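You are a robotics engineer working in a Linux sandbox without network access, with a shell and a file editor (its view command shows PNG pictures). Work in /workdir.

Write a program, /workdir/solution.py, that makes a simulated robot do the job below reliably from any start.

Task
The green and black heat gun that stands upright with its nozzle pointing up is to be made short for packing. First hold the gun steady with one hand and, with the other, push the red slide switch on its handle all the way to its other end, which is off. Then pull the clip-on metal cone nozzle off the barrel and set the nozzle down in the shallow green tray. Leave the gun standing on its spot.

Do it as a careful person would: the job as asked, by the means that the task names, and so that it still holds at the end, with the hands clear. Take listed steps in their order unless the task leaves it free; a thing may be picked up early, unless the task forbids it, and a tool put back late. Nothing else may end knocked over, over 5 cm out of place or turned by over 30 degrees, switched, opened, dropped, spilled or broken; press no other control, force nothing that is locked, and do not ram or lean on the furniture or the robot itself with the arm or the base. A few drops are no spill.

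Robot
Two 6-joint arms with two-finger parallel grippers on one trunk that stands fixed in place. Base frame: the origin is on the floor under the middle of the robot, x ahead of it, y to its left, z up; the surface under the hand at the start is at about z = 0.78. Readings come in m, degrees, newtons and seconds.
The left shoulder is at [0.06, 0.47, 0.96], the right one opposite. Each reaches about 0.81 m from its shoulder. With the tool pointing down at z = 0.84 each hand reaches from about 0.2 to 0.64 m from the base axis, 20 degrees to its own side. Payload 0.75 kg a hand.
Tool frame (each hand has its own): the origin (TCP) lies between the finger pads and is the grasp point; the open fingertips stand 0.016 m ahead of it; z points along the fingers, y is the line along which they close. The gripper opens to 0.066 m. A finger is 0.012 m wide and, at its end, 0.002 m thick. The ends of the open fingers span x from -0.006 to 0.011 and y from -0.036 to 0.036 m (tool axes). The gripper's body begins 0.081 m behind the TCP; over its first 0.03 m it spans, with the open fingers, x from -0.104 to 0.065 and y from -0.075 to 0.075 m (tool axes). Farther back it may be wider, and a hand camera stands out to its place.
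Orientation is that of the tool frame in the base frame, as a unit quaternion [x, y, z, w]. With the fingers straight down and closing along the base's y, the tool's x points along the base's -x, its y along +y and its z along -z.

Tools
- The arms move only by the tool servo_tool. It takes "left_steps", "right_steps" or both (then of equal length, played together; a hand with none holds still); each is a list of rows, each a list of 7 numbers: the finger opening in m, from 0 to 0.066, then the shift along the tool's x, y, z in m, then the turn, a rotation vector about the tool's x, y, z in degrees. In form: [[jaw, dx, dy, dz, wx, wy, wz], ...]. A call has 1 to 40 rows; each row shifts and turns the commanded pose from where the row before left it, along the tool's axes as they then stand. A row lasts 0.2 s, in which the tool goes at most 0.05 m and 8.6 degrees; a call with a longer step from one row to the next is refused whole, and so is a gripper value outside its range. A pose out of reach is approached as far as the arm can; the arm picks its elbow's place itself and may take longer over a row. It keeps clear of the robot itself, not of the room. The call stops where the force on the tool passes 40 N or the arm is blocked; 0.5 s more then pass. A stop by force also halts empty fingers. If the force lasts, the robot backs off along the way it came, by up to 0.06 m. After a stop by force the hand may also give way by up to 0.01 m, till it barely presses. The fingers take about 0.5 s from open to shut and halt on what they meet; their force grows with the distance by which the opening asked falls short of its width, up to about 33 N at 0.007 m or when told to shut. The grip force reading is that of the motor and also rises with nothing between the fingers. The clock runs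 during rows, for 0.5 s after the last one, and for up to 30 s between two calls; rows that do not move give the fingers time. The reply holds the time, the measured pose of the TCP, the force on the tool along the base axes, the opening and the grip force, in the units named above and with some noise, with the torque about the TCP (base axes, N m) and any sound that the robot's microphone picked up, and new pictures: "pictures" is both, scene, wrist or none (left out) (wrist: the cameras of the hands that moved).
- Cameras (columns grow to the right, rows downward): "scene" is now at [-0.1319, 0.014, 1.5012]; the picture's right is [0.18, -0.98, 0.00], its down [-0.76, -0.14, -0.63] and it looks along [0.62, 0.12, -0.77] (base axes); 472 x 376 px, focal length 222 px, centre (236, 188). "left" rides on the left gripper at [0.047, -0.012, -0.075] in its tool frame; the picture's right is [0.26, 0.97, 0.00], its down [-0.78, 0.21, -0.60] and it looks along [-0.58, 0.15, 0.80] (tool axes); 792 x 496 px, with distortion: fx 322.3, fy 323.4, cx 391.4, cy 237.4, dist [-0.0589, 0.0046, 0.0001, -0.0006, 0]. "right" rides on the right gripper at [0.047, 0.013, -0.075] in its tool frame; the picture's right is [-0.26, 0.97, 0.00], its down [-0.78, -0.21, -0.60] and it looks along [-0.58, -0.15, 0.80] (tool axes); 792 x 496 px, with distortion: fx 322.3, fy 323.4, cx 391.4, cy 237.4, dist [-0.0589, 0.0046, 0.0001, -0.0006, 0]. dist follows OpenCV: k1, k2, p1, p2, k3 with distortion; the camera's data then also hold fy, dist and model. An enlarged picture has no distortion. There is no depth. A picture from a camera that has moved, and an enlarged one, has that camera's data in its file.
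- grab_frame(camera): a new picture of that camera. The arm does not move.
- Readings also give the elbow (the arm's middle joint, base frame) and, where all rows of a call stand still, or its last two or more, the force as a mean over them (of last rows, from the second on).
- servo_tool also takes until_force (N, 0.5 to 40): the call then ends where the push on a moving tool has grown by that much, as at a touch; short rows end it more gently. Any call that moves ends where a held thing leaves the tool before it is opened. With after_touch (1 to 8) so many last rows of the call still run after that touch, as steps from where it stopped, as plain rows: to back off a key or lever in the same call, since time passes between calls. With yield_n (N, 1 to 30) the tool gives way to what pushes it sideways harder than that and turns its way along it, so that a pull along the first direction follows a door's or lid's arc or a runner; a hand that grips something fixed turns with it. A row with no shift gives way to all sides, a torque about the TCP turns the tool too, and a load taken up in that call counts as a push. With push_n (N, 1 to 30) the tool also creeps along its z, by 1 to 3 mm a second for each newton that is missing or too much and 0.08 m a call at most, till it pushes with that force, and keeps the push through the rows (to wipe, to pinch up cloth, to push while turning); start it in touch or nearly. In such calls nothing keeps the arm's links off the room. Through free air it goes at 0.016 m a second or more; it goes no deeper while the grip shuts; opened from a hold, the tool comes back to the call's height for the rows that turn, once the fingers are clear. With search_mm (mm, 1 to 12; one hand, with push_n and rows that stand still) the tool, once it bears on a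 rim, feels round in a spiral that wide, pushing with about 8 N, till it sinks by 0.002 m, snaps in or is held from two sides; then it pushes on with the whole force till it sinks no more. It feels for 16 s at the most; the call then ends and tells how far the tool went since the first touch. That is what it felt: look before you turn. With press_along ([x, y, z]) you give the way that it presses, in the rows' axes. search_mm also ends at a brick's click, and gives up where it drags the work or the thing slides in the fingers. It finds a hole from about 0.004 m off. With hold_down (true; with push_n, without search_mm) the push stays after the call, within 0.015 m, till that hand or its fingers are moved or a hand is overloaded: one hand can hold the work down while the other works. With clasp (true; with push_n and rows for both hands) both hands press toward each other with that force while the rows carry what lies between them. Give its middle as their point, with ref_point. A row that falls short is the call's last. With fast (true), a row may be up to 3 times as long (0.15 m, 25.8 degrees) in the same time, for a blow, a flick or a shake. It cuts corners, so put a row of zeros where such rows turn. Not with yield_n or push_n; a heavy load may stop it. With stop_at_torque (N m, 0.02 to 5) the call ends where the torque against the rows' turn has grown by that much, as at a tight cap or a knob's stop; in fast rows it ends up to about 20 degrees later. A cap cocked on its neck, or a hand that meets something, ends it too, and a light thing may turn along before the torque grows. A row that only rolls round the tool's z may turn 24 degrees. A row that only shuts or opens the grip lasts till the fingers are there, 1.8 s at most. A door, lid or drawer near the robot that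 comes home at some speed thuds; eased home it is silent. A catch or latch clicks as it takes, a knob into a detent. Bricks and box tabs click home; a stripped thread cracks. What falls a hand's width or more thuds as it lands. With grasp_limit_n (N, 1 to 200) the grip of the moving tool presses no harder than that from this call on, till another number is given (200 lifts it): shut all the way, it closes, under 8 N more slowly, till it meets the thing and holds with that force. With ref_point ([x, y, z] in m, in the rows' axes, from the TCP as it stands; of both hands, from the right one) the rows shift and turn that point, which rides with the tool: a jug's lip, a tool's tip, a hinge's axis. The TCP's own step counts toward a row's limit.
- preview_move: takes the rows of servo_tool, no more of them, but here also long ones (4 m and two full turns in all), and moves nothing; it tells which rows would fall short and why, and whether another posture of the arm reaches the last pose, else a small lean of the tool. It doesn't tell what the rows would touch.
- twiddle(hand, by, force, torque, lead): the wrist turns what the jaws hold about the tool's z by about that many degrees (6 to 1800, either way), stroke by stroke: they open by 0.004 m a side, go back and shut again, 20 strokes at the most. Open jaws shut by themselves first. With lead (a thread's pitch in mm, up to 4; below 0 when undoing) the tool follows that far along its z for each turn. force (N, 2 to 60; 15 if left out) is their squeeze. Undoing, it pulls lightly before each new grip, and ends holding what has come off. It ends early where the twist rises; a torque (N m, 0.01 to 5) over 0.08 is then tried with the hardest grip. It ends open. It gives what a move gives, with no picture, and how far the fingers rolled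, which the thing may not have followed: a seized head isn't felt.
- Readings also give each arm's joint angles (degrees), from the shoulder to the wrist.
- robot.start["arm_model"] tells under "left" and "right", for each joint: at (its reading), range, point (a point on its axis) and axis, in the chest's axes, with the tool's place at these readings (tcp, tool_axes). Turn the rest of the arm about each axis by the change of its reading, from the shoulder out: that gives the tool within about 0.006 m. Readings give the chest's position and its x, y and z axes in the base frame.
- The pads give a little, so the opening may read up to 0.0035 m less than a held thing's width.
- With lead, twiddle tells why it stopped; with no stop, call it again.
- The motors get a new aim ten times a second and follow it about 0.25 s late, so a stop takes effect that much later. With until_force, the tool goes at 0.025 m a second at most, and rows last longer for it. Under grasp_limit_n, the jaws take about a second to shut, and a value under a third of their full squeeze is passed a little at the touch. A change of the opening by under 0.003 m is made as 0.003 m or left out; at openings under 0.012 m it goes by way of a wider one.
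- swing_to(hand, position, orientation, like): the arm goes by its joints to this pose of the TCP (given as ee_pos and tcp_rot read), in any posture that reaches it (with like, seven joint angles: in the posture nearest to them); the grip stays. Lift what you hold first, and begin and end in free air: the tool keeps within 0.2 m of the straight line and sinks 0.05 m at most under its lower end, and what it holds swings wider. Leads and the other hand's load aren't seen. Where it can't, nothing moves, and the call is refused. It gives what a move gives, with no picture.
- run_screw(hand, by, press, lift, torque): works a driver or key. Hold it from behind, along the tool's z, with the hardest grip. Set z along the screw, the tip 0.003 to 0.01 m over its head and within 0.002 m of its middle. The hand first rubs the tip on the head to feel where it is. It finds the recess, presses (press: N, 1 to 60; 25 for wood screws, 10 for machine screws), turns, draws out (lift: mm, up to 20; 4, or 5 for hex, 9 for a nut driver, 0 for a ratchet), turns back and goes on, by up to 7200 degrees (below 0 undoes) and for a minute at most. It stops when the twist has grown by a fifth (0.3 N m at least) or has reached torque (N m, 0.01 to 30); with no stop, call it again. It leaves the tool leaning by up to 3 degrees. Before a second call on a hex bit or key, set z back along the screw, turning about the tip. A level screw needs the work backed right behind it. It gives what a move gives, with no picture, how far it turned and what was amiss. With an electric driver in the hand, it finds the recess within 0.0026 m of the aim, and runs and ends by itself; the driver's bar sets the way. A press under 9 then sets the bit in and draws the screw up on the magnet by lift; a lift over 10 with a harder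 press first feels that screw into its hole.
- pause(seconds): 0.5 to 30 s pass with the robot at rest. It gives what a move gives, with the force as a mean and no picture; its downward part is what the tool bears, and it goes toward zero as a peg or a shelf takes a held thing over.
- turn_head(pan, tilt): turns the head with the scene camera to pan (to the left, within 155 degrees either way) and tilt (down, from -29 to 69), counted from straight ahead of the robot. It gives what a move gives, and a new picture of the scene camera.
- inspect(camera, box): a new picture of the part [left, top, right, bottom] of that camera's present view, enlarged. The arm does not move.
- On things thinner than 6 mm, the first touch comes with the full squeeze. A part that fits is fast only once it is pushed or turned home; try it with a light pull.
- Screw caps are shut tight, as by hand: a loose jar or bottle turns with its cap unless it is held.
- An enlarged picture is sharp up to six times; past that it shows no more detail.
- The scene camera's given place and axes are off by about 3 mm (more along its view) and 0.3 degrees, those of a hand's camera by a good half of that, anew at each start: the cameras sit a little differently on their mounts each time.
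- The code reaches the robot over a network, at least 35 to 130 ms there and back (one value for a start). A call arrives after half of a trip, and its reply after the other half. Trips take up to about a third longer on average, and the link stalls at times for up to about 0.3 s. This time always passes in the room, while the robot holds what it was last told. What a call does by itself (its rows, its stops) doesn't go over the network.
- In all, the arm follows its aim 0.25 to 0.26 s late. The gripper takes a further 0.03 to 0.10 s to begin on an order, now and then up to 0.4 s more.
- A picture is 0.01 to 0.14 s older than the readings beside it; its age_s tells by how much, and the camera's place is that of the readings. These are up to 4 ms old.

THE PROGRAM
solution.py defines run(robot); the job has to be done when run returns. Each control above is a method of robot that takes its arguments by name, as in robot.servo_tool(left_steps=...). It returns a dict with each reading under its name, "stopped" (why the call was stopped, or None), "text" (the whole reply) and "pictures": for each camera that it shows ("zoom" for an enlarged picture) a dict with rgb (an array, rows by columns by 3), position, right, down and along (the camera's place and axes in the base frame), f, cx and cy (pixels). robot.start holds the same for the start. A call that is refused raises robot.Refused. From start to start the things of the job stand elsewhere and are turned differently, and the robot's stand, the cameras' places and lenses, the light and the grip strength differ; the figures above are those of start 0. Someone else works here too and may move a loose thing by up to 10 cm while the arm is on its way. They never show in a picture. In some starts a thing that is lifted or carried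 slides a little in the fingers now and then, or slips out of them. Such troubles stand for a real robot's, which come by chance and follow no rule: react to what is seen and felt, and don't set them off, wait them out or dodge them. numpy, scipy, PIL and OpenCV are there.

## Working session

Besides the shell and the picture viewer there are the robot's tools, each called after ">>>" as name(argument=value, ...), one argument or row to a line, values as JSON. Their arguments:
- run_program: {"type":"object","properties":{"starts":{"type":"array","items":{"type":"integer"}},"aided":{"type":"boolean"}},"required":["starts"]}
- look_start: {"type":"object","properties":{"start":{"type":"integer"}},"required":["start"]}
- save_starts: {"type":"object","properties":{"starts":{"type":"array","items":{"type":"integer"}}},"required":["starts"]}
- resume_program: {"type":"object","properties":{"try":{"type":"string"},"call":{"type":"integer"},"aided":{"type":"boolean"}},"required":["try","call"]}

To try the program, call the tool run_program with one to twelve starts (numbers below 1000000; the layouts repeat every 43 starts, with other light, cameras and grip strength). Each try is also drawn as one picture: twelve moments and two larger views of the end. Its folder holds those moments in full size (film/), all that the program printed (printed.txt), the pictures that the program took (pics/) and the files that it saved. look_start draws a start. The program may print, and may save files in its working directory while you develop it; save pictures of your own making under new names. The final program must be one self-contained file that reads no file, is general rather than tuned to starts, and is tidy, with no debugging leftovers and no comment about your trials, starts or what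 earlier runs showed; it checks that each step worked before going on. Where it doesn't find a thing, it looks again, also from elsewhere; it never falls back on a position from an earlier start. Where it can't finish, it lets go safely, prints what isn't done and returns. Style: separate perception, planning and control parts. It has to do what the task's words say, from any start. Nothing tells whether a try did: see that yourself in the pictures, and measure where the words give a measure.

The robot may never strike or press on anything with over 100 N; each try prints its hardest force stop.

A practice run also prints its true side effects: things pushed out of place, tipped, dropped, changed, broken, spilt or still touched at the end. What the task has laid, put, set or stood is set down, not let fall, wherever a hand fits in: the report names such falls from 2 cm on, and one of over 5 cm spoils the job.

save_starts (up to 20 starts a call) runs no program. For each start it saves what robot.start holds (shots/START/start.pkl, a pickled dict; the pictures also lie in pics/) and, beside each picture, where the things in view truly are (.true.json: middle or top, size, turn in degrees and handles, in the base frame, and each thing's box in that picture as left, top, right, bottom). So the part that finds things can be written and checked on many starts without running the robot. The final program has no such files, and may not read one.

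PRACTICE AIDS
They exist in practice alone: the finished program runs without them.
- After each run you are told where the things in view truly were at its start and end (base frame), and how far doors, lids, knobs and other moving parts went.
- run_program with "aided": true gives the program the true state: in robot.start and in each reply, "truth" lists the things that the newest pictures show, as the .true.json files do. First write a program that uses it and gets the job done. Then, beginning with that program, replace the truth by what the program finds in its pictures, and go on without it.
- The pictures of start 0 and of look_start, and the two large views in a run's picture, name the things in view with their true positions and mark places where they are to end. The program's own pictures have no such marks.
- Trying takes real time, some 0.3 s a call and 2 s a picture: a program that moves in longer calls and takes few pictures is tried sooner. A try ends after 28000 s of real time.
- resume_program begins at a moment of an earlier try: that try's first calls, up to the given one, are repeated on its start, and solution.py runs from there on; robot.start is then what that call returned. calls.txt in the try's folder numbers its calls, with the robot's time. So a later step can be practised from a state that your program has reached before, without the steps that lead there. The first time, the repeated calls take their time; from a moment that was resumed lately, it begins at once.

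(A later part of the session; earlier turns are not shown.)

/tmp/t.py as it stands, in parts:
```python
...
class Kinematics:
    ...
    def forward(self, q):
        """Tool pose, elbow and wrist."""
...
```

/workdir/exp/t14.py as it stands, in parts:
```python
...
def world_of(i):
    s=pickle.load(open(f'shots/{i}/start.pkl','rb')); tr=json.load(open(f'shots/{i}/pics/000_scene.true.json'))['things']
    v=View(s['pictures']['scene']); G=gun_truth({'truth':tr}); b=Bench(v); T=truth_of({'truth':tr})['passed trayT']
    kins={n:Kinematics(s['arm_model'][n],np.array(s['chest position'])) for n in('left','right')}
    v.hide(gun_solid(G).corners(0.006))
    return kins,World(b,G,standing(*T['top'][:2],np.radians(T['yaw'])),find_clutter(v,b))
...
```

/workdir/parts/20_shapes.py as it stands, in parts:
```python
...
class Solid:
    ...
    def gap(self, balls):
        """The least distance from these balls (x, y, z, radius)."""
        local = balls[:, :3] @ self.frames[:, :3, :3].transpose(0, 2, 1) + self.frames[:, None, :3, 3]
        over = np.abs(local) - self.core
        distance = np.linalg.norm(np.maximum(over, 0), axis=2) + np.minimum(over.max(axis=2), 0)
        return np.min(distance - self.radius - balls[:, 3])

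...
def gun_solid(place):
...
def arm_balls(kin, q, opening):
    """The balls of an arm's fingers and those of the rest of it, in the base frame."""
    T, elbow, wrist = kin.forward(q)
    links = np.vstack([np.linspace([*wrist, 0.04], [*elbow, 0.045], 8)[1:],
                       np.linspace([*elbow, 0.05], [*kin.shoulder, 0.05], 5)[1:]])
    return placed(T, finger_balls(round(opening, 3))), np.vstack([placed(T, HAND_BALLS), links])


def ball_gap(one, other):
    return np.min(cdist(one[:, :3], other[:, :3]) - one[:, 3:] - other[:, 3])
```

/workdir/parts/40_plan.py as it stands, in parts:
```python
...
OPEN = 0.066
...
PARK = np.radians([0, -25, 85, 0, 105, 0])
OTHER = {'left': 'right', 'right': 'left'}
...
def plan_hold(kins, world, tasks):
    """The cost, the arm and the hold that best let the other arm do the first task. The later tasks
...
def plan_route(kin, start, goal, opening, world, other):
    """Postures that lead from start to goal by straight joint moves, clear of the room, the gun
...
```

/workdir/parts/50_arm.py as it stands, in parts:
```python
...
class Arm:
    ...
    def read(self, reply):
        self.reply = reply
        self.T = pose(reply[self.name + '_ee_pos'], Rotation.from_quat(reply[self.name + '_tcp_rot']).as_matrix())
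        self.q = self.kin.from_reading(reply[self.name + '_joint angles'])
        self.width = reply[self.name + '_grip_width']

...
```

```bash
cd /workdir && cat parts/50_arm.py parts/60_job.py
```

```text
# ----------------------------------------------------------------------------------------------
# Control
# ----------------------------------------------------------------------------------------------

class Arm:
    """Moves one arm. Friction lets each soft joint rest anywhere in a band round its aim, so the
    aims sent lead the wanted path by the edge of that band, and by the give under a wanted force."""
    STIFFNESS = np.degrees([2.8, 3.7, 6.5, 0.28, 2.3, 0.28])

    def __init__(self, robot, name):
        self.robot, self.name = robot, name
        self.kin = Kinematics(robot.start['arm_model'][name], np.array(robot.start['chest position']))
        self.read(robot.start)
        self.jaw = OPEN
        self.aim, self.bias = self.T.copy(), np.zeros(6)

    def read(self, reply):
        self.reply = reply
        self.T = pose(reply[self.name + '_ee_pos'], Rotation.from_quat(reply[self.name + '_tcp_rot']).as_matrix())
        self.q = self.kin.from_reading(reply[self.name + '_joint angles'])
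        self.width = reply[self.name + '_grip_width']

    def balls(self):
        return np.vstack(arm_balls(self.kin, self.q, self.width))

    def joints(self, T, like=None):
        q = self.kin.nearest(T, self.q if like is None else like)
        if q is None:
            raise Trouble(f'the {self.name} arm cannot reach a pose')
        return q

    def band(self, q):
        """Reading minus aim for each joint while it turns forward and while it turns back."""
        T, _, wrist = self.kin.forward(q)
        near, far = (np.linalg.norm((p - self.kin.shoulder)[:2]) for p in (wrist, T[:3, 3]))
        forward = np.radians([-0.16, 1.3 * (near - 0.27), 0.02, -0.2, -0.03, -0.2])
        back = np.radians([0.16, 2.8 * near + 1.8 * far, 0.82, 0.2, 0.38, 0.2])
        return forward + self.bias, back + self.bias

    def lag(self):
        here, aimed = self.kin.nearest(self.T, self.q), self.kin.nearest(self.aim, self.q)
        return np.mean(self.band(self.q), axis=0) if here is None or aimed is None else here - aimed

    def learn_bias(self):
        lag = self.lag()
        self.bias = np.clip(self.bias + lag - np.clip(lag, *self.band(self.q)), -np.radians(3), np.radians(3))

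    def give(self, q, force):
        """How far the aims must lead the joints for the tool to exert a force."""
        return np.asarray(force) @ self.kin.jacobian(q) / self.STIFFNESS

    def aims_along(self, poses, force=(0, 0, 0)):
        """Aims that carry the tool through these poses against a load."""
        q, lag, aims = self.joints(self.T), self.lag(), []
        give = self.give(q, force)
        for T in poses:
            target = self.joints(T, q)
            forward, back = self.band(target)
            turning = np.clip((target - q) / np.radians(0.05), -1, 1)
            edge = np.where(turning > 0, forward, back)
            lag = np.clip(lag + np.abs(turning) * (edge - lag), forward, back)
            if not aims:
                aims.append(self.kin.forward(q - lag + give)[0])
            q = target
            aims.append(self.kin.forward(q - lag + give)[0])
        return aims

    def rows(self, aims):
        """Rows of servo_tool that lead through these aims."""
        rows = []
        for goal in aims:
            for T in line(self.aim, goal, 0.045, 8.0):
                step = inv(self.aim) @ T
                rows.append([self.jaw, *step[:3, 3].tolist(), *np.degrees(rotvec(step[:3, :3])).tolist()])
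                self.aim = T
        return rows

    def send(self, aims):
        """Runs through the aims and tells whether no call was stopped."""
        for first in range(0, len(aims), 18):
            self.read(self.robot.servo_tool(**{self.name + '_steps': self.rows(aims[first:first + 18])}))
            if self.reply['stopped']:
                self.aim, self.bias = self.T.copy(), np.zeros(6)
                return False
        return True

    def move(self, T, step=0.015):
        """Goes in a straight line through free air."""
        if not self.send(self.aims_along(line(self.T, T, step, 5.0))):
            raise Trouble(f'the {self.name} arm was stopped: {self.reply["stopped"]}')
        self.learn_bias()

    def miss(self, T):
        return np.linalg.norm(self.T[:3, 3] - T[:3, 3])

    def settle(self, T, tolerance, step=0.01):
        """Goes to a pose and corrects until the reading is close to it."""
        for _ in range(4):
            self.move(T, step)
            if self.miss(T) < tolerance:
                break

    def lower_to_touch(self, most):
        """Goes down in short steps until the tool no longer follows. Tells whether it touched."""
        start, stalls = self.T, 0
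        while stalls < 3 and start[2, 3] - self.T[2, 3] < most:
            height = self.T[2, 3]
            self.move(shifted(start, (height - start[2, 3] - 0.004) * UP))
            stalls = stalls + 1 if height - self.T[2, 3] < 0.0013 else 0
        self.bias = np.zeros(6)
        return stalls == 3

    def press(self, force, at=None, rows=2):
        """Keeps the tool at a pose, by default where it is, exerting a force."""
        q = self.joints(self.T if at is None else at)
        return self.send([self.kin.forward(q - np.mean(self.band(q), axis=0) + self.give(q, force))[0]] * rows)

    def swing(self, q):
        """Goes to a posture by the joints."""
        self.bias = np.zeros(6)
        aim = q - np.mean(self.band(q), axis=0)
        T = self.kin.forward(aim)[0]
        self.read(self.robot.swing_to(hand=self.name, position=T[:3, 3].tolist(), like=self.kin.to_reading(aim),
                                      orientation=Rotation.from_matrix(T[:3, :3]).as_quat().tolist()))
        self.aim = self.T.copy() if self.reply['stopped'] else T
        if self.reply['stopped']:
            raise Trouble(f'the {self.name} arm was stopped: {self.reply["stopped"]}')

    def grip(self, opening):
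        if opening != self.jaw:
            self.jaw = opening
            self.send([self.aim] * 3)


class Job:
    """The steps of the task, each checked and tried again from a fresh look if it fails."""
    ATTEMPTS = 5
    HOLD_DOWN = 16.0

    def __init__(self, robot):
        self.robot = robot
        self.arms = {name: Arm(robot, name) for name in ('left', 'right')}
        self.kins = {name: arm.kin for name, arm in self.arms.items()}
        self.world = self.scene = None
        self.holder = self.held_gun = None
        self.carrier = self.carried = None
        self.exits = {}
        self.spot = None
        self.slid = 0.0
        self.nozzle_on = True

    # Looking

    def gun_shape(self, switch=True):
        return gun_shape(self.slid if switch else None, self.nozzle_on)

    def masked(self, picture):
        view = View(picture)
        for arm in self.arms.values():
            view.hide_balls(arm.balls() + [0, 0, 0, 0.012])
        return view

    def look(self):
        self.scene = self.masked(self.robot.grab_frame(camera='scene')['pictures']['scene'])
        return self.scene

    def zoom(self, point, radius):
        """An enlarged scene picture of what lies within a radius of a point."""
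        size = self.scene.size
        half = self.scene.focal[0] * radius / np.linalg.norm(point - self.scene.T[:3, 3]) * size / size[1]
        middle = np.clip(self.scene.pixels(point), half, size - half)
        box = np.r_[middle - half, middle + half].astype(int).tolist()
        return self.masked(self.robot.inspect(camera='scene', box=box)['pictures']['zoom'])

    def see_gun(self, place, widest):
        return fit_gun(self.zoom(apply(place, 0.12 * UP), 0.21), self.gun_shape(), place, widest)

    def survey(self):
        """Finds the bench, the gun, the tray and what else stands there."""
        for pan, tilt in ((-4, 52), (-25, 48), (20, 48), (0, 38)):
            view = self.scene = self.masked(self.robot.turn_head(pan=pan, tilt=tilt)['pictures']['scene'])
            bench = Bench(view)
            fits = (self.see_gun(pose(point), 180) for point in gun_candidates(view, bench)) if bench.found else ()
            gun = next((fit.place for fit in fits if fit.good()), None)
            if gun is not None:
                view.hide(gun_solid(gun).corners(0.006))
                tray = find_tray(view)
                if tray is not None:
                    self.world = World(bench, gun, tray, find_clutter(view, bench))
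                    return
        raise Trouble('the standing gun and the tray were not found')

    def find_nozzle(self):
        """The pose of the nozzle where it rests in the tray or on the bench, or None."""
        bench, tray = self.world.bench, self.world.tray
        strip = [np.array([(bench.near + bench.far) / 2, y, BENCH]) for y in np.arange(-0.6, 0.8, 0.32)]
        for middle in [tray[:3, 3]] + sorted(strip, key=lambda point: abs(point[1] - self.world.gun[1, 3])):
            view = self.zoom(middle, 0.17)
            view.hide(gun_solid(self.world.gun).corners())
            for point in nozzle_candidates(view, bench):
                fit = fit_loose_nozzle(self.zoom(point, 0.1), point, BENCH + TRAY_FLOOR * self.in_tray(point))
                if fit.good():
                    return fit.place
        return None

    def in_tray(self, point):
        return bool(np.all(np.abs(apply(inv(self.world.tray), point)[:2]) < TRAY_HALF - 0.01))

    def hand_view(self, arm, gun=None):
        """A picture of a hand's camera with the robot masked. The gun's pose as this arm has it
        tells best where the other hand is while that one holds the gun."""
        view = View(self.robot.grab_frame(camera=arm.name)['pictures'][arm.name])
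        view.hide(finger_pieces(arm.width, 0.001), arm.T)
        other = self.arms[OTHER[arm.name]]
        change = gun @ inv(self.held_gun) if other is self.holder and gun is not None else np.eye(4)
        view.hide_balls(placed(change, other.balls() + [0, 0, 0, 0.004]))
        return view

    def track(self, arm, view, shape, prior, first=False):
        """A thing's pose in the frame of this arm's readings, which is some millimetres and degrees off."""
        pivot = arm.T[:3, 3]
        fits = [] if first else [refine_pose(view, shape, prior, pivot, [0.02] * 3 + [0.004] * 3)]
        if first or fits[0].share < 0.55:
            fits.append(search_pose(view, shape, prior, pivot, [0.05] * 3 + [0.012] * 3, 75 if first else 30))
        fit = max(fits, key=lambda fit: fit.share)
        if not fit.good():
            raise Trouble(f'the {arm.name} camera does not show the work where it should be')
        return fit.place

    # Moving

    def travel(self, arm, posture):
        other = self.arms[OTHER[arm.name]].balls()
        for q in plan_route(arm.kin, arm.q, posture, arm.width, self.world, other):
            arm.swing(q)

    def approach(self, arm, stance, shape, place, short=(0, 0, 0)):
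        """Brings a hand to its grip on a thing, or short of it, guided by its camera.
        Returns the thing's pose as this arm has it."""
        grip = shifted(stance.grip, short)
        self.travel(arm, stance.postures[-1])
        arm.grip(stance.opening)
        self.exits[arm.name] = [backed(place @ grip, STANDOFF)]
        for back, tolerance in ((STANDOFF, 0.004), (0.055, 0.002), (0.02, 0.0015), (0, 0.001), (0, 0.001), (0, 0.001)):
            arm.settle(backed(place @ grip, back), tolerance)
            view = self.hand_view(arm, place)
            place = self.track(arm, view, shape, place, back == STANDOFF)
            self.exits[arm.name] = [backed(place @ grip, STANDOFF)]
            if arm.miss(place @ grip) < 0.0015:
                break
        if arm.miss(place @ grip) > 0.005:
            raise Trouble(f'the {arm.name} hand does not get to its grip')
        return place

    def withdraw(self, arm):
        """Takes a hand back out of close work."""
        for T in self.exits.pop(arm.name, []):
            arm.move(T, 0.01)

    def let_go(self, arm):
        if arm.name in self.exits:
            arm.press(0 * UP)
            if arm.width > 0.004:
                arm.grip(OPEN)
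            self.withdraw(arm)
        if arm is self.holder:
            self.holder = None

    def park(self, arm):
        if np.abs(arm.q - PARK).max() > np.radians(5):
            if self.world is None:
                arm.swing(PARK)
            else:
                self.travel(arm, PARK)

    def clear_hands(self):
        """Lets go of everything but a nozzle that is being carried, and parks both arms."""
        arms = sorted(self.arms.values(), key=lambda arm: arm is self.holder)
        if self.carrier and self.carrier.width < 0.006:
            self.carrier = None
        for arm in arms:
            if arm is self.carrier:
                self.withdraw(arm)
            else:
                self.let_go(arm)
            self.park(arm)

    # Holding and moving the gun

    def grasp_gun(self, name, stance):
        arm = self.arms[name]
        gun = self.approach(arm, stance, self.gun_shape(), self.world.gun)
        arm.grip(0.0)
        if abs(arm.width - BARREL_WIDTH) > 0.006:
            raise Trouble('the barrel is not between the fingers')
        self.holder, self.held_gun = arm, self.track(arm, self.hand_view(arm), self.gun_shape(), gun)
        self.exits[name] = [backed(arm.T, STANDOFF)]
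        self.update_gun(self.world.gun)

    def update_gun(self, expected):
        fit = self.see_gun(expected, 15)
        self.world.gun = fit.place if fit.good() else expected

    def shift_gun(self, place):
        """Lifts the gun just clear of the bench and stands it at another place."""
        cost, name, stance = plan_shift(self.kins, self.world, place)
        if cost == np.inf:
            raise Trouble('the gun cannot be moved')
        self.grasp_gun(name, stance)
        if self.spot is None:
            self.spot = self.world.gun
        arm, lift = self.holder, 0.014 * UP
        start, goal = arm.T, place @ inv(self.world.gun) @ arm.T
        try:
            arm.settle(shifted(start, lift), 0.003, 0.004)
            for T in line(start, goal, 0.035, 10):
                arm.settle(shifted(T, lift), 0.006, 0.006)
        finally:
            arm.lower_to_touch(0.04)
            self.exits[name] = [backed(arm.T, STANDOFF)]
        self.clear_hands()
        self.survey()

    def steady_gun(self, tasks):
        """Holds the gun down so that the other hand, which is returned, can do the first task."""
        if self.holder and self.plan_work(tasks[0])[0] < 4:
            return self.arms[OTHER[self.holder.name]]
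        self.clear_hands()
        cost, name, stance = plan_hold(self.kins, self.world, tasks)
        if cost > 10:
            nearer_cost, place = plan_nearer(self.kins, self.world, tasks)
            if nearer_cost < cost - 2:
                self.shift_gun(place)
                cost, name, stance = plan_hold(self.kins, self.world, tasks)
        if cost == np.inf:
            raise Trouble('the gun is out of reach of one arm')
        self.grasp_gun(name, stance)
        self.holder.press(-self.HOLD_DOWN * UP)
        return self.arms[OTHER[name]]

    def plan_work(self, task):
        kin = self.kins[OTHER[self.holder.name]]
        cost, stance = best_beside(task(kin, self.world), self.holder.balls())
        return cost + (carry_cost(kin, self.world) if task is nozzle_pulls else 0), stance

    def begin_work(self, tasks):
        arm = self.steady_gun(tasks)
        cost, stance = self.plan_work(tasks[0])
        if cost == np.inf:
            raise Trouble('there is no room for the second hand')
        return arm, stance

    # The switch

    def switch_off(self):
        arm, stance = self.begin_work([switch_pushes, nozzle_pulls])
        gun = self.approach(arm, stance, self.gun_shape(False), self.world.gun, (self.slid - 0.005) * SLIDE)
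        for limit in (18, 26, 34):
            gun, stalled = self.push(arm, stance.grip, gun, limit)
            arm.settle(shifted(arm.T, -0.006 * gun[:3, :3] @ SLIDE), 0.003)
            arm.settle(backed(gun @ stance.grip, 0.045), 0.004)
            view = self.hand_view(arm, gun)
            gun = self.track(arm, view, self.gun_shape(False), gun)
            slid = switch_position(view, gun)
            self.slid = float(np.clip(stalled if slid is None else slid, 0, SWITCH_TRAVEL))
            if self.slid > SWITCH_TRAVEL - 0.002:
                self.slid = SWITCH_TRAVEL
                self.withdraw(arm)
                return
            for back in (0.015, 0):
                arm.settle(backed(gun @ shifted(stance.grip, (self.slid - 0.005) * SLIDE), back), 0.001)
                gun = self.track(arm, self.hand_view(arm, gun), self.gun_shape(False), gun)
        raise Trouble('the switch does not go to its end')

    def push(self, arm, grip, gun, limit):
        """Pushes the switch, harder each time that it stalls, until it stays at its end.
        Returns the gun's pose and how far the fingertips got along the slide."""
        def progress():
            return (apply(inv(gun) @ arm.T, FINGER_TIP) - apply(grip, FINGER_TIP)) @ SLIDE

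        first, force, got, at_end = gun, 0.0, progress(), 0
        while force <= limit and at_end < 2:
            goal = gun @ shifted(grip, (got + 0.004) * SLIDE)
            free = arm.send(arm.aims_along([goal] * 2, -force * gun[:3, 0]))
            gun = self.track(arm, self.hand_view(arm, gun), self.gun_shape(False), gun)
            before, got = got, progress()
            if not free or got > SWITCH_TRAVEL + 0.006 or np.linalg.norm((gun - first) @ [*SWITCH_ON, 1]) > 0.015:
                break
            if got - before < 0.0012:
                force += 2.0
                at_end += got > SWITCH_TRAVEL - 0.003
        return gun, got

    # The nozzle

    def pull_nozzle(self):
        """Pulls the nozzle off and takes it clear of the gun."""
        arm, stance = self.begin_work([nozzle_pulls])
        gun = self.approach(arm, stance, self.gun_shape(), self.world.gun)
        arm.grip(0.0)
        if abs(arm.width - COLLAR_WIDTH) > 0.004:
            raise Trouble("the nozzle's collar is not between the fingers")
        start, popped = arm.T, False
        for force in np.arange(10, 37, 2):
            if force > self.HOLD_DOWN + 6:
                self.holder.press(-(force - 6) * UP)
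            free = arm.press(force * UP, start, 4)
            popped = popped or 'pop' in str(arm.reply.get('heard'))
            if popped or not free or arm.T[2, 3] - start[2, 3] > 0.015:
                break
        risen = arm.T[2, 3] - start[2, 3] > 0.015
        arm.press(0 * UP)
        self.holder.press(-self.HOLD_DOWN * UP)
        self.exits[arm.name] = [backed(arm.T, STANDOFF)]
        if popped or (risen and abs(arm.width - COLLAR_WIDTH) < 0.004):
            self.nozzle_on = False
        if self.nozzle_on or arm.width < 0.006:
            self.let_go(arm)
            return
        self.carrier, self.carried = arm, inv(start) @ gun @ NOZZLE_SEAT
        up = shifted(start, max(PULL_LIFT - 0.01, arm.T[2, 3] - start[2, 3]) * UP)
        self.exits[arm.name] = [up, shifted(up, -STANDOFF * unit(up[:3, 2] * [1, 1, 0]))]
        self.withdraw(arm)

    def pick_nozzle(self, nozzle):
        """Takes up a nozzle that has dropped."""
        cost, arm, stance = min(((s.cost + carry_cost(arm.kin, self.world), arm, s) for arm in self.arms.values()
                                 for s in nozzle_picks(arm.kin, self.world, nozzle)),
                                key=lambda option: option[0], default=(np.inf, None, None))
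        if cost == np.inf:
            raise Trouble('the dropped nozzle is out of reach')
        nozzle = self.approach(arm, stance, NOZZLE, nozzle)
        arm.grip(0.0)
        if arm.width < 0.02:
            raise Trouble('the dropped nozzle is not between the fingers')
        self.carrier, self.carried = arm, inv(arm.T) @ nozzle
        self.exits[arm.name] = [shifted(arm.T, HOVER * UP)]
        self.withdraw(arm)

    def plan_laying(self):
        arm = self.carrier
        return best_beside(nozzle_layings(arm.kin, self.world, self.carried), self.arms[OTHER[arm.name]].balls())

    def lay_nozzle(self):
        arm = self.carrier
        cost, stance = self.plan_laying()
        if self.holder and cost > 3:
            other = self.holder
            self.let_go(other)
            self.park(other)
            cost, stance = self.plan_laying()
        if cost == np.inf:
            raise Trouble('the tray is out of reach')
        self.travel(arm, stance.postures[-1])
        view = self.look()
        view.hide(gun_solid(self.world.gun).corners(0.01))
        if tray_has_moved(view, self.world.tray):
            raise Trouble('the tray has been moved')
        down = self.world.tray @ stance.grip
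        self.exits[arm.name] = [shifted(down, HOVER * UP)]
        arm.settle(shifted(down, 0.04 * UP), 0.004)
        if not arm.lower_to_touch(0.075):
            raise Trouble("the tray's floor was not felt")
        self.carrier = None
        arm.grip(OPEN)
        arm.press(0 * UP)
        self.withdraw(arm)

    def nozzle_to_tray(self):
        for _ in range(2 * self.ATTEMPTS):
            if self.carrier:
                self.lay_nozzle()
                self.clear_hands()
                self.survey()
            elif self.nozzle_on:
                self.pull_nozzle()
            else:
                self.clear_hands()
                nozzle = self.find_nozzle()
                if nozzle is None:
                    raise Trouble('the nozzle is not in sight')
                if self.in_tray(apply(nozzle, 0.025 * UP)):
                    return
                self.pick_nozzle(nozzle)
        raise Trouble('the nozzle keeps slipping')

    def return_gun(self):
        """Stands the gun back on its spot if it had to be moved."""
        for _ in range(3):
            if self.spot is None or np.abs((self.world.gun - self.spot) @ [[0, 0.1], [0, 0], [0, 0], [1, 1]]).max() < 0.012:
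                return
            self.shift_gun(self.spot)
        raise Trouble('the gun does not come to rest on its spot')

    # The whole task

    def attempt(self, step):
        """Runs a step until it succeeds. Returns the last trouble if it never does."""
        trouble = None
        for _ in range(self.ATTEMPTS):
            try:
                if trouble or self.world is None:
                    self.clear_hands()
                    self.survey()
                step()
                return None
            except (Trouble, self.robot.Refused) as error:
                trouble = error
        return trouble

    def finish(self):
        if self.carrier:
            self.lay_nozzle()
        self.clear_hands()


def run(robot):
    job = Job(robot)
    trouble = job.attempt(job.switch_off)
    if trouble:
        print(f'Not done: the switch is not off and the nozzle was left on ({trouble}).')
    else:
        trouble = job.attempt(job.nozzle_to_tray)
        if trouble:
            print(f'Not done: the nozzle is not in the tray ({trouble}).')
    for step, undone in ((job.finish, 'the hands are not parked'), (job.return_gun, 'the gun is not on its spot')):
        trouble = job.attempt(step)
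        if trouble:
            print(f'Not done: {undone} ({trouble}).')
```

```bash
cd /workdir && cat parts/30_vision.py parts/35_scene.py
```

```text
# ----------------------------------------------------------------------------------------------
# Perception
# ----------------------------------------------------------------------------------------------

class View:
    """A picture with its camera's data."""

    def __init__(self, picture):
        self.rgb = cv2.GaussianBlur(np.float32(picture['rgb']), (0, 0), 0.7)
        self.size = np.array(self.rgb.shape[1::-1])
        self.focal = np.array([picture['f'], picture.get('fy', picture['f'])])
        self.centre = np.array([picture['cx'], picture['cy']]) - 0.5
        self.dist = np.array(picture.get('dist', np.zeros(5)), float)
        axes = np.column_stack([picture['right'], picture['down'], picture['along']])
        self.T = pose(picture['position'], Rotation.from_matrix(axes).as_matrix())
        self.hidden = np.zeros(self.rgb.shape[:2], np.uint8)

    def project(self, points):
        """Pixels of points in the camera's frame."""
        xy = points[..., :2] / np.maximum(points[..., 2:], 1e-3)
        r2 = np.minimum(np.sum(xy * xy, axis=-1, keepdims=True), 4.0)
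        return self.focal * xy * (1 + r2 * (self.dist[0] + r2 * self.dist[1])) + self.centre

    def pixels(self, points):
        """Pixels of points in the base frame."""
        return self.project(apply(inv(self.T), points))

    def rays(self, pixels):
        """Directions in the base frame that these pixels look along."""
        seen = xy = (np.asarray(pixels, float) - self.centre) / self.focal
        for _ in range(6):
            r2 = np.sum(xy * xy, axis=-1, keepdims=True)
            xy = seen / (1 + r2 * (self.dist[0] + r2 * self.dist[1]))
        return unit(np.concatenate([xy, np.ones_like(xy[..., :1])], axis=-1)) @ self.T[:3, :3].T

    def point_at(self, pixel, height):
        """The point at this height that a pixel shows."""
        ray = self.rays(pixel)
        return self.T[:3, 3] + ray * (height - self.T[2, 3]) / ray[2]

    def contains(self, pixels, margin=0):
        return np.all((pixels >= margin) & (pixels <= self.size - 1 - margin), axis=-1)

    def sample(self, image, pixels):
        """Values of an image of this view's size at the nearest pixels."""
        at = np.clip(np.round(pixels).astype(int), 0, self.size - 1)
        return image[at[..., 1], at[..., 0]]

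    def hide(self, pieces, place=np.eye(4)):
        """Marks what these convex pieces cover as not to be trusted."""
        for piece in pieces:
            points = apply(inv(self.T) @ place, piece)
            points = points[points[:, 2] > 0.005]
            if len(points) > 2:
                hull = cv2.convexHull(np.clip(self.project(points), -4000, 4000).astype(np.int32))
                cv2.fillConvexPoly(self.hidden, hull, 1)

    def hide_balls(self, balls):
        points = apply(inv(self.T), balls[:, :3])
        for point, pixel, radius in zip(points, self.project(points), balls[:, 3]):
            if point[2] > radius and np.abs(pixel).max() < 4000:
                size = self.focal[0] * radius * np.linalg.norm(point) / point[2] ** 2
                cv2.circle(self.hidden, np.round(pixel).astype(int).tolist(), int(size) + 1, 1, -1)

    def green(self):
        """How surely each pixel has the bright green of the gun and the tray, from 0 to 1."""
        r, g, b = np.moveaxis(self.rgb, 2, 0)
        return np.clip(((g - np.maximum(r, b)) / (g + 8) - 0.28) / 0.12, 0, 1)

    def free(self, pixels):
        return self.contains(pixels) & (self.sample(self.hidden, pixels) == 0)


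DARKNESS = np.array([-1, -1, -1]) / 3
TINTS = {GREEN: np.array([-0.5, 1, -0.5]), BLUE: np.array([-1.5, 0, 1.5]), RED: np.array([1, -0.5, -0.5])}


def edge_signals(inner, outer):
    """For each outline point, the mix of colour channels that should fall on the way outward."""
    mix = np.outer(outer == BACKGROUND, DARKNESS)
    for colour, tint in TINTS.items():
        mix[inner == colour] = tint
        mix[outer == colour] = -tint
    return mix


def find_edges(view, shape, place, reach):
    """Looks across the predicted outline, reach pixels either way, for the edges of the picture.
    Returns the outline's points, their directions, the pixels found and each one's weight."""
    points, outward, inner, outer = shape.outline(view, place)
    mix, pixels = edge_signals(inner, outer), view.pixels(apply(place, points))
    use = mix.any(axis=1) & view.free(pixels)
    points, outward, inner, outer, mix, pixels = (v[use] for v in (points, outward, inner, outer, mix, pixels))
    if not use.any():
        return points, outward, pixels, np.zeros(0)
    steps = np.arange(-reach - 1.5, reach + 1.6, 0.5)
    across = pixels[:, None] + steps[:, None] * outward[:, None]
    along = (outward[:, ::-1] * [1, -1])[:, None]
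    profile = sum(cv2.remap(view.rgb, np.float32(across + k * along), None, cv2.INTER_LINEAR,
                            borderMode=cv2.BORDER_REPLICATE) for k in (-1.5, 0, 1.5)) / 3
    signal = np.einsum('nsk,nk->ns', profile, mix)
    fall = (signal[:, :-4] - signal[:, 4:]) / (profile.mean(axis=(1, 2))[:, None] + 20)
    fall = np.where(((inner == METAL) & (outer == BACKGROUND))[:, None], np.abs(fall), fall)
    steps = steps[2:-2]
    row = np.arange(len(fall))
    best = np.argmax((fall * np.exp(-0.5 * (steps / reach) ** 2))[:, 1:-1], axis=1) + 1
    before, peak, after = fall[row, best - 1], fall[row, best], fall[row, best + 1]
    offset = steps[best] + 0.5 * np.clip(0.5 * (before - after) / (before - 2 * peak + after - 1e-9), -1, 1)
    found = pixels + offset[:, None] * outward
    clear = (peak > 0.06) & (peak >= before) & (peak >= after) & view.free(found)
    trust = np.select([inner == CAGE, (inner == RED) | (inner == BLUE) | (outer == BLUE)], [0.5, 1.5], 1.0)
    return points, outward, found, clear * np.minimum(peak / 0.2, 1) * trust


def best_shifts(view, shape, place, reach, count):
    """The shifts in the picture, up to reach pixels, at which the outline matches best, with their scores."""
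    points, outward, inner, outer = shape.outline(view, place, 8)
    pixels, mix = view.pixels(apply(place, points)), edge_signals(inner, outer)
    pad = int(reach) + 12
    soft = np.pad(cv2.GaussianBlur(view.rgb, (0, 0), 3), ((pad, pad), (pad, pad), (0, 0)), 'edge')
    level = soft.mean(axis=2) + 20
    tinted, dark, free = soft / level[..., None], -0.5 * np.log(level), np.pad(view.hidden == 0, pad)
    shifts = np.arange(-(int(reach) // 3), int(reach) // 3 + 1) * 3
    score = np.zeros((len(shifts), len(shifts)))
    for pixel, way, channels, colour in zip(pixels, outward, mix, inner):
        if channels.any() and (colour != METAL or channels.sum() == 0):
            inside, outside = (np.ix_(v + pad + shifts, u + pad + shifts)
                               for u, v in np.round([pixel - 5 * way, pixel + 5 * way]).astype(int))
            fall = dark[inside] - dark[outside] if channels.sum() else (tinted[inside] - tinted[outside]) @ channels
            score += np.clip(fall / 0.25, -0.3, 1) * (free[inside] & free[outside]) * (3 if colour == RED else 1)
    rows, columns = np.nonzero(score == ndimage.maximum_filter(score, 5))
    order = np.argsort(-score[rows, columns])[:count]
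    return [(np.array([shifts[columns[i]], shifts[rows[i]]]), score[rows[i], columns[i]]) for i in order]


class Fit:
    """A shape's pose as found in a picture, the share of its outline that matched, and how many points did."""

    def __init__(self, place, share, support):
        self.place, self.share, self.support = place, share, support

    def good(self):
        return self.share > 0.4 and self.support >= 25


def refine_pose(view, shape, prior, pivot, spread, start=None, reaches=(12, 8, 5, 3, 3)):
    """Fits the outline to the picture. The pose may leave the prior by a turn about the pivot and a
    shift; spread holds the six standard deviations of these, in base axes."""
    def moved(x):
        turn = rot(x[:3])
        return pose(pivot + x[3:] - turn @ pivot, turn) @ prior

    spread, x = np.asarray(spread, float), np.zeros(6)
    if start is not None:
        change = start @ inv(prior)
        x = np.r_[rotvec(change[:3, :3]), apply(change, pivot) - pivot]
    share = support = 0
    for reach in reaches:
        points, outward, found, weight = find_edges(view, shape, moved(x), reach)
        if np.count_nonzero(weight) < 12:
            return Fit(prior, 0, 0)

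        def misses(x):
            return np.sum((view.pixels(apply(moved(x), points)) - found) * outward, axis=1)

        miss, scale = misses(x), reach / 4
        slopes = np.column_stack([(misses(x + 1e-6 * e) - miss) / 1e-6 for e in np.eye(6)])
        step = np.zeros(6)
        for i in range(10):
            soft = scale * (3 if i < 2 else 1)
            w = 0.3 * weight ** 2 / (soft ** 2 + (miss + slopes @ step) ** 2)
            step = np.linalg.solve(slopes.T @ (slopes * w[:, None]) + np.diag(spread ** -2),
                                   -slopes.T @ (w * miss) - x / spread ** 2)
        x = x + step
        distance = np.linalg.norm(apply(moved(x), points) - view.T[:3, 3], axis=1)
        matched = (np.abs(misses(x)) < np.maximum(1.5, 0.001 * view.focal[0] / distance)) & (weight > 0)
        share, support = matched.mean(), int(matched.sum())
    return Fit(moved(x), share, support)


def search_pose(view, shape, prior, pivot, spread, reach):
    """Like refine_pose, for a prior that may be reach pixels off."""
    points = shape.outline(view, prior, 8)[0]
    if len(points) < 10:
        return Fit(prior, 0, 0)
    eye, middle = view.T[:3, 3], apply(prior, points.mean(axis=0))
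    pixel, distance = view.pixels(middle), np.linalg.norm(middle - eye)
    fits = [refine_pose(view, shape, prior, pivot, spread,
                        shifted(prior, eye + distance * view.rays(pixel + shift) - middle), (16, 12, 8, 5, 3, 3))
            for shift, _ in best_shifts(view, shape, prior, reach, 3)]
    return max(fits, key=lambda fit: fit.support * fit.share)


CELL = 0.005
GRID = np.stack(np.meshgrid(np.arange(0.15, 0.85, CELL), np.arange(-1.0, 0.9, CELL), [BENCH], indexing='ij'), -1)[:, :, 0]


def from_above(view, image, shift=(0, 0, 0)):
    """An image of the view laid out over the bench's grid, and which cells the view shows."""
    points = apply(inv(view.T), GRID + shift)
    pixels = view.project(points)
    return (cv2.remap(np.float32(image), np.float32(pixels), None, cv2.INTER_LINEAR),
            view.free(pixels) & (points[..., 2] > 0.3 * np.linalg.norm(points, axis=-1)))


class Bench:
    """The light strip of the work top: its near and far edge and its brightness."""
    WIDTH = 0.365

    def __init__(self, view):
        rgb, seen = from_above(view, view.rgb)
        seen &= np.abs(GRID[..., 1]) < 0.6
        light = rgb.min(axis=2)
        self.level = np.percentile(light[seen], 85)
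        self.colour = np.median(rgb[seen & (light >= self.level)], axis=0)
        bare = seen & (light > 0.65 * self.level) & (np.ptp(rgb / self.colour, axis=2) < 0.1)
        share = np.minimum(bare.sum(axis=1) / np.maximum(seen.sum(axis=1), 20), 0.4)
        strips = np.convolve(share, np.ones(round(self.WIDTH / CELL)) * CELL / self.WIDTH, 'valid')
        self.found = strips.max() > 0.25
        self.near = GRID[np.argmax(strips), 0, 0]
        self.far = self.near + self.WIDTH
        self.cells = (GRID[..., 0] > self.near + 0.01) & (GRID[..., 0] < self.far - 0.01)

    def dark(self, view):
        """How surely each pixel is black, from 0 to 1."""
        return np.clip((0.6 - view.rgb.max(axis=2) / self.level) / 0.2, 0, 1)


def gun_candidates(view, bench):
    """Places where a narrow green body seems to stand under a black barrel, the likeliest first."""
    green, dark = view.green(), bench.dark(view)
    sight = GRID - view.T[:3, 3]
    toward = unit(sight * [1, 1, 0])
    side = np.cross(UP, toward)

    def mean(image, heights, offsets, depth):
        return np.mean([np.multiply(*from_above(view, image, z * UP + y * side - depth * toward))
                        for z in heights for y in offsets], axis=0)

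    body = mean(green, (0.025, 0.05, 0.075), (-0.03, -0.015, 0, 0.015, 0.03), 0.025)
    barrel = mean(dark, (0.12, 0.15, 0.18), (-0.015, 0, 0.015), 0.025)
    under = mean(green, (-0.02,), (-0.02, 0, 0.02), 0.04)
    beside = np.minimum(*(mean(np.maximum(green, dark), (0.03, 0.06), (y,), 0) for y in (-0.055, 0.055)))
    score = ndimage.gaussian_filter(np.sqrt(body) * barrel * (1 - under) * (1 - beside), 1) * bench.cells
    peaks = (score == ndimage.maximum_filter(score, 15)) & (score > 0.15)
    return GRID[peaks][np.argsort(-score[peaks])][:3]


def fit_standing(view, shape, places, reach):
    """The best fit of a thing on the bench, begun from the best matching of these places."""
    starts = []
    for place in places:
        points = shape.outline(view, place, 8)[0]
        for shift, score in best_shifts(view, shape, place, reach, 1) if len(points) > 10 else []:
            middle = apply(place, points.mean(axis=0))
            moved = view.point_at(view.pixels(middle) + shift, middle[2])
            starts.append((score - 0.3 * len(points), shifted(place, moved - middle)))
    starts.sort(key=lambda start: -start[0])
    fits = [refine_pose(view, shape, place, place[:3, 3], [0.005, 0.005, 0.3, 0.02, 0.02, 0.001])
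            for _, place in starts[:5]]
    return max(fits, key=lambda fit: fit.share * np.sqrt(fit.support), default=Fit(places[0], 0, 0))


def fit_gun(view, shape, place, widest):
    """The gun near a place, turned from it by up to so many degrees."""
    for turns, reach in ((np.arange(-widest, widest + 1, 15), 36), (np.arange(-12, 13, 3), 3)):
        fit = fit_standing(view, shape, [place @ pose([0, 0, 0], rot(turn * UP)) for turn in np.radians(turns)], reach)
        place = fit.place = standing(*apply(fit.place, 0.12 * UP)[:2], heading(fit.place[:, 0]))
    return fit


def green_evidence(view):
    """For each cell of the grid: 1 where the tray's green is seen, -1 where not, 0 where hidden."""
    green, seen = from_above(view, view.green(), 0.6 * TRAY_HEIGHT * UP)
    return np.float32((2 * green - 1) * seen)


def tray_has_moved(view, tray):
    evidence = green_evidence(view)
    outside = (np.abs(apply(inv(tray), GRID)[..., :2]) - TRAY_HALF).max(axis=2)
    wrong = ((outside < -0.02) & (evidence < -0.5)) | ((outside > 0.02) & (outside < 0.12) & (evidence > 0.5))
    return ndimage.binary_opening(wrong, np.ones((2, 2))).sum() * CELL ** 2 > 0.0015


def find_tray(view):
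    """The tray's pose, or None."""
    evidence = green_evidence(view)
    offsets = np.stack(np.meshgrid(*[np.arange(-36, 37) * CELL] * 2, indexing='ij'), -1)
    best = (0.4 * 4 * TRAY_HALF.prod() / CELL ** 2, None)
    for yaw in np.radians(np.arange(0, 180, 4)):
        outside = (np.abs(offsets @ rot([0, 0, yaw])[:2, :2]) - TRAY_HALF).max(axis=2)
        inside, ring = np.float32(outside < 0.003), np.float32((outside >= 0.003) & (outside < 0.025))
        score = (cv2.filter2D(evidence, -1, inside, borderType=cv2.BORDER_CONSTANT)
                 - cv2.filter2D(np.maximum(evidence, 0), -1, ring, borderType=cv2.BORDER_CONSTANT))
        if score.max() > best[0]:
            best = score.max(), standing(*GRID[score == score.max()][0, :2], yaw)
    return best[1]


def find_clutter(view, bench):
    """Boxes round the large dark things on the bench that the view does not hide."""
    dark, seen = from_above(view, bench.dark(view) - view.green())
    patches, _ = ndimage.label(ndimage.binary_opening((dark > 0.5) & seen & bench.cells, np.ones((7, 7))))
    return [upright_box(GRID[rows.start, columns.start] - [CELL, CELL, 0],
                        GRID[rows.stop - 1, columns.stop - 1] + [CELL, CELL, 0.125])
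            for rows, columns in ndimage.find_objects(patches)]


def nozzle_candidates(view, bench):
    """Points on the bench where the nozzle's blue band may lie, the likeliest first."""
    r, g, b = np.moveaxis(view.rgb / bench.colour, 2, 0)
    blue = np.clip((b - np.maximum(r, g) - 0.015) / (b + 0.1) - 0.08, 0, 0.2) * (view.hidden == 0)
    blue = cv2.GaussianBlur(np.float32(blue), (0, 0), 2)
    rows, columns = np.nonzero((blue == ndimage.maximum_filter(blue, 31)) & (blue > 0.015))
    points = [view.point_at([u, v], BENCH + 0.02) for v, u in sorted(zip(rows, columns), key=lambda at: -blue[at])]
    return [point for point in points if bench.near < point[0] < bench.far + 0.02][:3]


def fit_loose_nozzle(view, point, floor):
    """The nozzle near a point, standing or fallen onto its side."""
    lying = rot([0, np.radians(104), 0])
    turns = [np.eye(3), *(rot(turn * UP) @ R for turn in np.radians(np.arange(0, 360, 15)) for R in (lying,))]
    places = [pose([*(point - 0.006 * R[:, 2])[:2], floor - nozzle_part(pose([0, 0, 0], R))[0][:, 2].min()], R) for R in turns]
    return fit_standing(view, NOZZLE, places, 24)


def switch_position(view, gun):
    """How far the switch has slid toward off, or None if too little of it is seen."""
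    r, g, b = np.moveaxis(view.rgb, 2, 0)
    red = np.clip(((r - np.maximum(g, b)) / (r + 8) - 0.3) / 0.15, 0, 1)
    evidence, best = (2 * red - 1) * (view.hidden == 0), (0.45, None)
    for slid in np.arange(-0.003, SWITCH_TRAVEL + 0.0031, 0.0005):
        mask = np.zeros(red.shape, np.uint8)
        corners = view.pixels(apply(gun, switch_part(slid)[0]))
        cv2.fillConvexPoly(mask, cv2.convexHull(np.round(16 * corners).astype(np.int32)), 1, shift=4)
        if mask.any() and evidence[mask > 0].mean() > best[0]:
            best = evidence[mask > 0].mean(), slid
    return best[1]
```

```bash
cd /workdir && cat exp/dbg.py exp/lib.py exp/t14.py dev.sh build.sh; ls exp runs
```

```text
# ---- development logging only ----
import pickle, traceback, time as _time
from PIL import Image
np.set_printoptions(precision=4, suppress=True, linewidth=200)
LOG=open('log.txt','w'); ST={'n':0,'truth':{}, 'clock':0,'views':[]}
def log(*a): print('%5.1f'%ST['clock'],*a,file=LOG,flush=True)
def tstr():
    tr=ST['truth']; g=tr.get('standing heat gun',{}); n=tr.get('clip-on cone nozzle',{})
    return f"g{g.get('centre')} y{g.get('yaw')} t{g.get('tilt')} sw{tr.get('standing heat gun switch',{}).get('now')} n{n.get('centre')} t{n.get('tilt')}" if tr else ''
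class Spy:
    def __init__(s,r): s.r=r; s.start=r.start; s.Refused=r.Refused; s.n=0
    def __getattr__(s,k):
        f=getattr(s.r,k)
        def g(**kw):
            try: r=f(**kw)
            except s.Refused as e: log('REFUSED',k,e); raise
            s.n+=1; ST['clock']=r.get('clock',ST['clock']); ST['call']=s.n
            for th in r.get('truth',[]): ST['truth'][th['name']+('T' if 'top' in th else '')]=th
            if r.get('stopped') or r.get('heard'): log('  !',s.n,k,r.get('stopped'),r.get('heard'))
            odd=[l for l in r['text'].split('\n') if 'short' in l or 'out of reach' in l]
            if odd: log('  ?',s.n,k,odd)
            return r
        return g
def overlay(view,shape,place,txt,k=1):
    im=(255*(np.clip(view.rgb,0,255)/255.)**0.7).astype(np.uint8); im[view.hidden>0]=im[view.hidden>0]*[1,0.75,0.75]
    if shape is not None:
        for u in view.pixels(apply(place,shape.outline(view,place,3)[0])): cv2.circle(im,(int(round(u[0])),int(round(u[1]))),0 if k==1 else 1,(255,255,0),-1)
    ST['n']+=1; cv2.putText(im,f"{ST['n']} {txt}",(4,22),0,0.7,(0,255,255),2); Image.fromarray(im).save(f"ov{ST['n']:03d}.jpg",quality=88); return ST['n']
def wrap(cls,name,after=None,before=None):
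    f=getattr(cls,name)
    def g(self,*a,**k):
        if before: before(self,*a,**k)
        r=f(self,*a,**k)
        if after: after(self,r,*a,**k)
        return r
    setattr(cls,name,g)
def desc(s,frame):
    R=(frame@s.grip)[:3,:3]; az=heading(R[:,2]); p=np.arcsin(-R[2,2]); R0=tool_axes(az,p,0); roll=np.arctan2(R[:,0]@R0[:,1],R[:,0]@R0[:,0])
    return '%.1f(az%.0f p%.0f r%.0f) q%s'%(s.cost,np.degrees(az),np.degrees(p),np.degrees(roll),np.round(np.degrees(s.postures[0])).astype(int))
FITS=[]
_rp,_sp=refine_pose,search_pose
def refine_pose(*a,**k):
    f=_rp(*a,**k); FITS.append(f); return f
_track=Job.track
def track(self,arm,view,shape,prior,first=False):
    FITS.clear()
    try: p=_track(self,arm,view,shape,prior,first); f=[f for f in FITS if f.place is p][0]
    except Trouble: p=None; f=max(FITS,key=lambda f:f.share,default=Fit(prior,0,0))
    d=f.place@inv(prior); n=overlay(view,shape,f.place,'%s %.2f %d'%(arm.name,f.share,f.support))
    ST['views'].append(dict(n=n,call=ST['call'],T=view.T,hand=arm.T,width=arm.width,prior=prior,place=f.place,first=first,name=arm.name,slid=self.slid,on=self.nozzle_on,noz=shape is NOZZLE))
    log('  ov',n,arm.name[0],'%.2f'%f.share,f.support,len(FITS),np.round(1000*(apply(d,arm.T[:3,3])-arm.T[:3,3]),1),np.round(np.degrees(rotvec(d[:3,:3])),1),'F',np.round(arm.reply[arm.name+'_contact_force']),tstr() if ST.get('pushing') else '')
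    if p is None: raise Trouble('lost')
    return p
Job.track=track
_fg=fit_gun
def fit_gun(view,shape,place,widest):
    f=_fg(view,shape,place,widest); n=overlay(view,shape,f.place,'scene %.2f %d'%(f.share,f.support))
    log('  scene ov',n,'%.2f'%f.share,f.support,f.place[:2,3],'yaw %.1f'%(np.degrees(heading(f.place[:,0]))+90),tstr()); return f
_fl=fit_loose_nozzle
def fit_loose_nozzle(view,point,floor):
    f=_fl(view,point,floor); n=overlay(view,NOZZLE,f.place,'nozzle %.2f %d'%(f.share,f.support))
    log('  nozzle ov',n,'%.2f'%f.share,f.support,apply(f.place,0.03*UP),f.place[:3,2],tstr()); return f
_sw=switch_position
def switch_position(view,gun):
    s=_sw(view,gun); log('  switch seen',s,tstr()); return s
for nm in ('survey','clear_hands','shift_gun','switch_off','pull_nozzle','pick_nozzle','lay_nozzle','find_nozzle'):
    wrap(Job,nm,before=lambda s,*a,nm=nm:log(nm,'call',ST.get('call')))
wrap(Job,'approach',before=lambda s,arm,st,sh,pl,*a:log('approach',arm.name,desc(st,pl)),after=lambda s,r,arm,st,*a:log('  arrived call',ST['call'],tstr()))
wrap(Job,'push',before=lambda s,*a:ST.update(pushing=1),after=lambda s,r,*a:(ST.update(pushing=0),log('  pushed %.4f'%r[1])))
wrap(Job,'plan_laying',after=lambda s,r:log('  laying %.1f'%r[0],desc(r[1],s.world.tray) if r[1] else ''))
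wrap(Arm,'grip',after=lambda s,r,o:log('  grip',s.name,o,s.width,s.reply[s.name+'_grip_force'],tstr()))
wrap(Arm,'press',after=lambda s,r,f,*a:log('  press',s.name,np.round(f),'z %.4f'%s.T[2,3],np.round(s.reply.get(s.name+'_mean force',s.reply[s.name+'_contact_force'])),s.width,tstr()))
wrap(Arm,'swing',after=lambda s,r,q:log('  swing',s.name,np.round(np.degrees(q)).astype(int),'off',np.round(np.degrees(s.q-q),1)))
wrap(Arm,'lower_to_touch',after=lambda s,r,m:log('  touched',r,s.T[:3,3],s.width,tstr()))
_aa=Arm.aims_along
def aims_along(self,poses,force=(0,0,0)):
    if np.any(force): log('  force %.0f'%np.linalg.norm(force))
    return _aa(self,poses,force)
Arm.aims_along=aims_along
_ti=Trouble.__init__
def tinit(self,*a): _ti(self,*a); log('TROUBLE',*a,tstr()); print('trouble:',*a)
Trouble.__init__=tinit
_run=run
def run(robot):
    t0=_time.process_time()
    try: _run(Spy(robot))
    finally: log('end cpu %.0f'%(_time.process_time()-t0),tstr()); pickle.dump(ST['views'],open('views.pkl','wb'))
import glob,pickle,json,sys,os,time
_src=''.join(open(f).read() for f in sorted(glob.glob('/workdir/parts/*.py')))
exec(compile(_src,'parts','exec'))
exec(open('/workdir/exp/util.py').read())
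exec(open('exp/lib.py').read())
def world_of(i):
    s=pickle.load(open(f'shots/{i}/start.pkl','rb')); tr=json.load(open(f'shots/{i}/pics/000_scene.true.json'))['things']
    v=View(s['pictures']['scene']); G=gun_truth({'truth':tr}); b=Bench(v); T=truth_of({'truth':tr})['passed trayT']
    kins={n:Kinematics(s['arm_model'][n],np.array(s['chest position'])) for n in('left','right')}
    v.hide(gun_solid(G).corners(0.006))
    return kins,World(b,G,standing(*T['top'][:2],np.radians(T['yaw'])),find_clutter(v,b))
def desc(s,frame):
    if s is None: return 'None'
    R=(frame@s.grip)[:3,:3]; az=heading(R[:,2]); p=np.arcsin(-R[2,2]); R0=tool_axes(az,p,0); roll=np.arctan2(R[:,0]@R0[:,1],R[:,0]@R0[:,0])
    return '%.1f(az%.0f p%.0f r%.0f q5 %.0f)'%(s.cost,np.degrees(az),np.degrees(p),np.degrees(roll),np.degrees(s.postures[0][4]))
if __name__=='__main__':
  t0=time.time(); print(len(push_grips()),time.time()-t0)
  for i in map(int,sys.argv[1:]):
    kins,w=world_of(i); t0=time.time()
    cost,name,hold=plan_hold(kins,w,[switch_pushes,nozzle_pulls]); t1=time.time()
    print(i,'hdir %.0f'%np.degrees(heading(w.gun[:,0])),'cost %.1f'%cost,name,end=' ')
    if cost<np.inf:
        c,p=best_beside(switch_pushes(kins[OTHER[name]],w),np.vstack(hold.balls[0])); print(desc(hold,w.gun),'push %.1f'%c,desc(p,w.gun),end=' ')
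        c2,n2,h2=plan_hold(kins,w,[nozzle_pulls]); c,p=best_beside(nozzle_pulls(kins[OTHER[n2]],w),np.vstack(h2.balls[0])); print('|',n2,'pull %.1f'%c,desc(p,w.gun),end=' ')
        c,l=best_beside(nozzle_layings(kins[OTHER[n2]],w,inv(p.grip)@pose([0,0,NOZZLE_FOOT])),np.vstack(h2.balls[0])); print('lay',desc(l,w.tray),end=' ')
    print('%.1fs'%(t1-t0),flush=True)
#!/bin/bash
cd /workdir; ./build.sh parts/*.py exp/dbg.py "$@"
#!/bin/bash
# usage: build.sh files... -> solution.py
cd /workdir; cat "$@" > solution.py; python3 -m py_compile solution.py
exp:
base.py
dbg.py
e1.py
e2.py
e3.py
e4.py
e5.py
e6.py
e7.py
e8.py
e9.py
fit0.py
lib.py
model0.py
t0.py
t1.py
t10.py
t11.py
t12.py
t13.py
t14.py
t15.py
t2.py
t3.py
t4.py
t5.py
t6.py
t7.py
t8.py
t9.py
util.py

runs:
003_start1
004_start0
005_start0
006_start12
006_start8
007_start0
008_start43
008_start86
009_start8
010_start129
010_start86
011_start129
012_start129
013_start44
013_start46
013_start47
013_start50
013_start51
013_start53
013_start56
013_start58
013_start64
013_start67
013_start70
013_start74
014_start31
015_start129
016_start0
```

```bash
cd /workdir && cat > exp/t16.py <<'EOF'
exec(open('exp/t14.py').read().split("if __name__")[0])
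np.set_printoptions(precision=3,suppress=True,linewidth=200)
kins,w=world_of(0)
cost,name,hold=plan_hold(kins,w,[switch_pushes,nozzle_pulls])
kin=kins[name]; other=np.vstack(arm_balls(kins[OTHER[name]],PARK,OPEN))
room,gun=w.room(),gun_solid(w.gun)
def gaps(q):
    balls = np.vstack(arm_balls(kin, q, OPEN))
    return np.array([room.gap(balls), gun.gap(balls), ball_gap(balls, other)])
print(name,np.degrees(hold.postures[-1]),[ (T[:3,3],h) for T,h,_ in w.clutter], w.bench.near,w.bench.far)
for q in np.linspace(PARK,hold.postures[-1],12): print(np.round(np.degrees(q)),kin.forward(q)[0][:3,3],gaps(q))
try: print(np.degrees(plan_route(kin,PARK,hold.postures[-1],OPEN,w,other)))
except Trouble as e: print(e)
EOF
python3 exp/t16.py
```

```text
right [ 21.331  34.1    86.944 -90.58  -67.191  61.147] [(array([0.273, 0.825, 0.843]), array([0.058, 0.075, 0.062])), (array([ 0.408, -0.522,  0.843]), array([0.153, 0.258, 0.062])), (array([0.515, 0.88 , 0.843]), array([0.045, 0.02 , 0.062]))] 0.20500000000000004 0.5700000000000001
[  0. -25.  85.   0. 105.   0.] [ 0.299 -0.47   1.214] [0.13  0.444 0.782]
[  2. -20.  85.  -8.  89.   6.] [ 0.373 -0.488  1.208] [0.119 0.444 0.789]
[  4. -14.  85. -16.  74.  11.] [ 0.443 -0.498  1.207] [0.074 0.435 0.797]
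[  6.  -9.  86. -25.  58.  17.] [ 0.508 -0.495  1.21 ] [0.035 0.414 0.794]
[  8.  -4.  86. -33.  42.  22.] [ 0.565 -0.475  1.212] [0.004 0.391 0.782]
[ 10.   2.  86. -41.  27.  28.] [ 0.612 -0.436  1.209] [-0.017  0.359  0.771]
[ 12.   7.  86. -49.  11.  33.] [ 0.644 -0.379  1.197] [-0.032  0.319  0.743]
[ 14.  13.  86. -58.  -5.  39.] [ 0.658 -0.312  1.172] [-0.038  0.27   0.708]
[ 16.  18.  86. -66. -20.  44.] [ 0.649 -0.241  1.133] [-0.001  0.217  0.674]
[ 17.  23.  87. -74. -36.  50.] [ 0.616 -0.177  1.084] [0.045 0.156 0.649]
[ 19.  29.  87. -82. -52.  56.] [ 0.563 -0.128  1.031] [0.086 0.079 0.611]
[ 21.  34.  87. -91. -67.  61.] [ 0.496 -0.102  0.979] [0.066 0.056 0.588]
there is no free way for the arm
```

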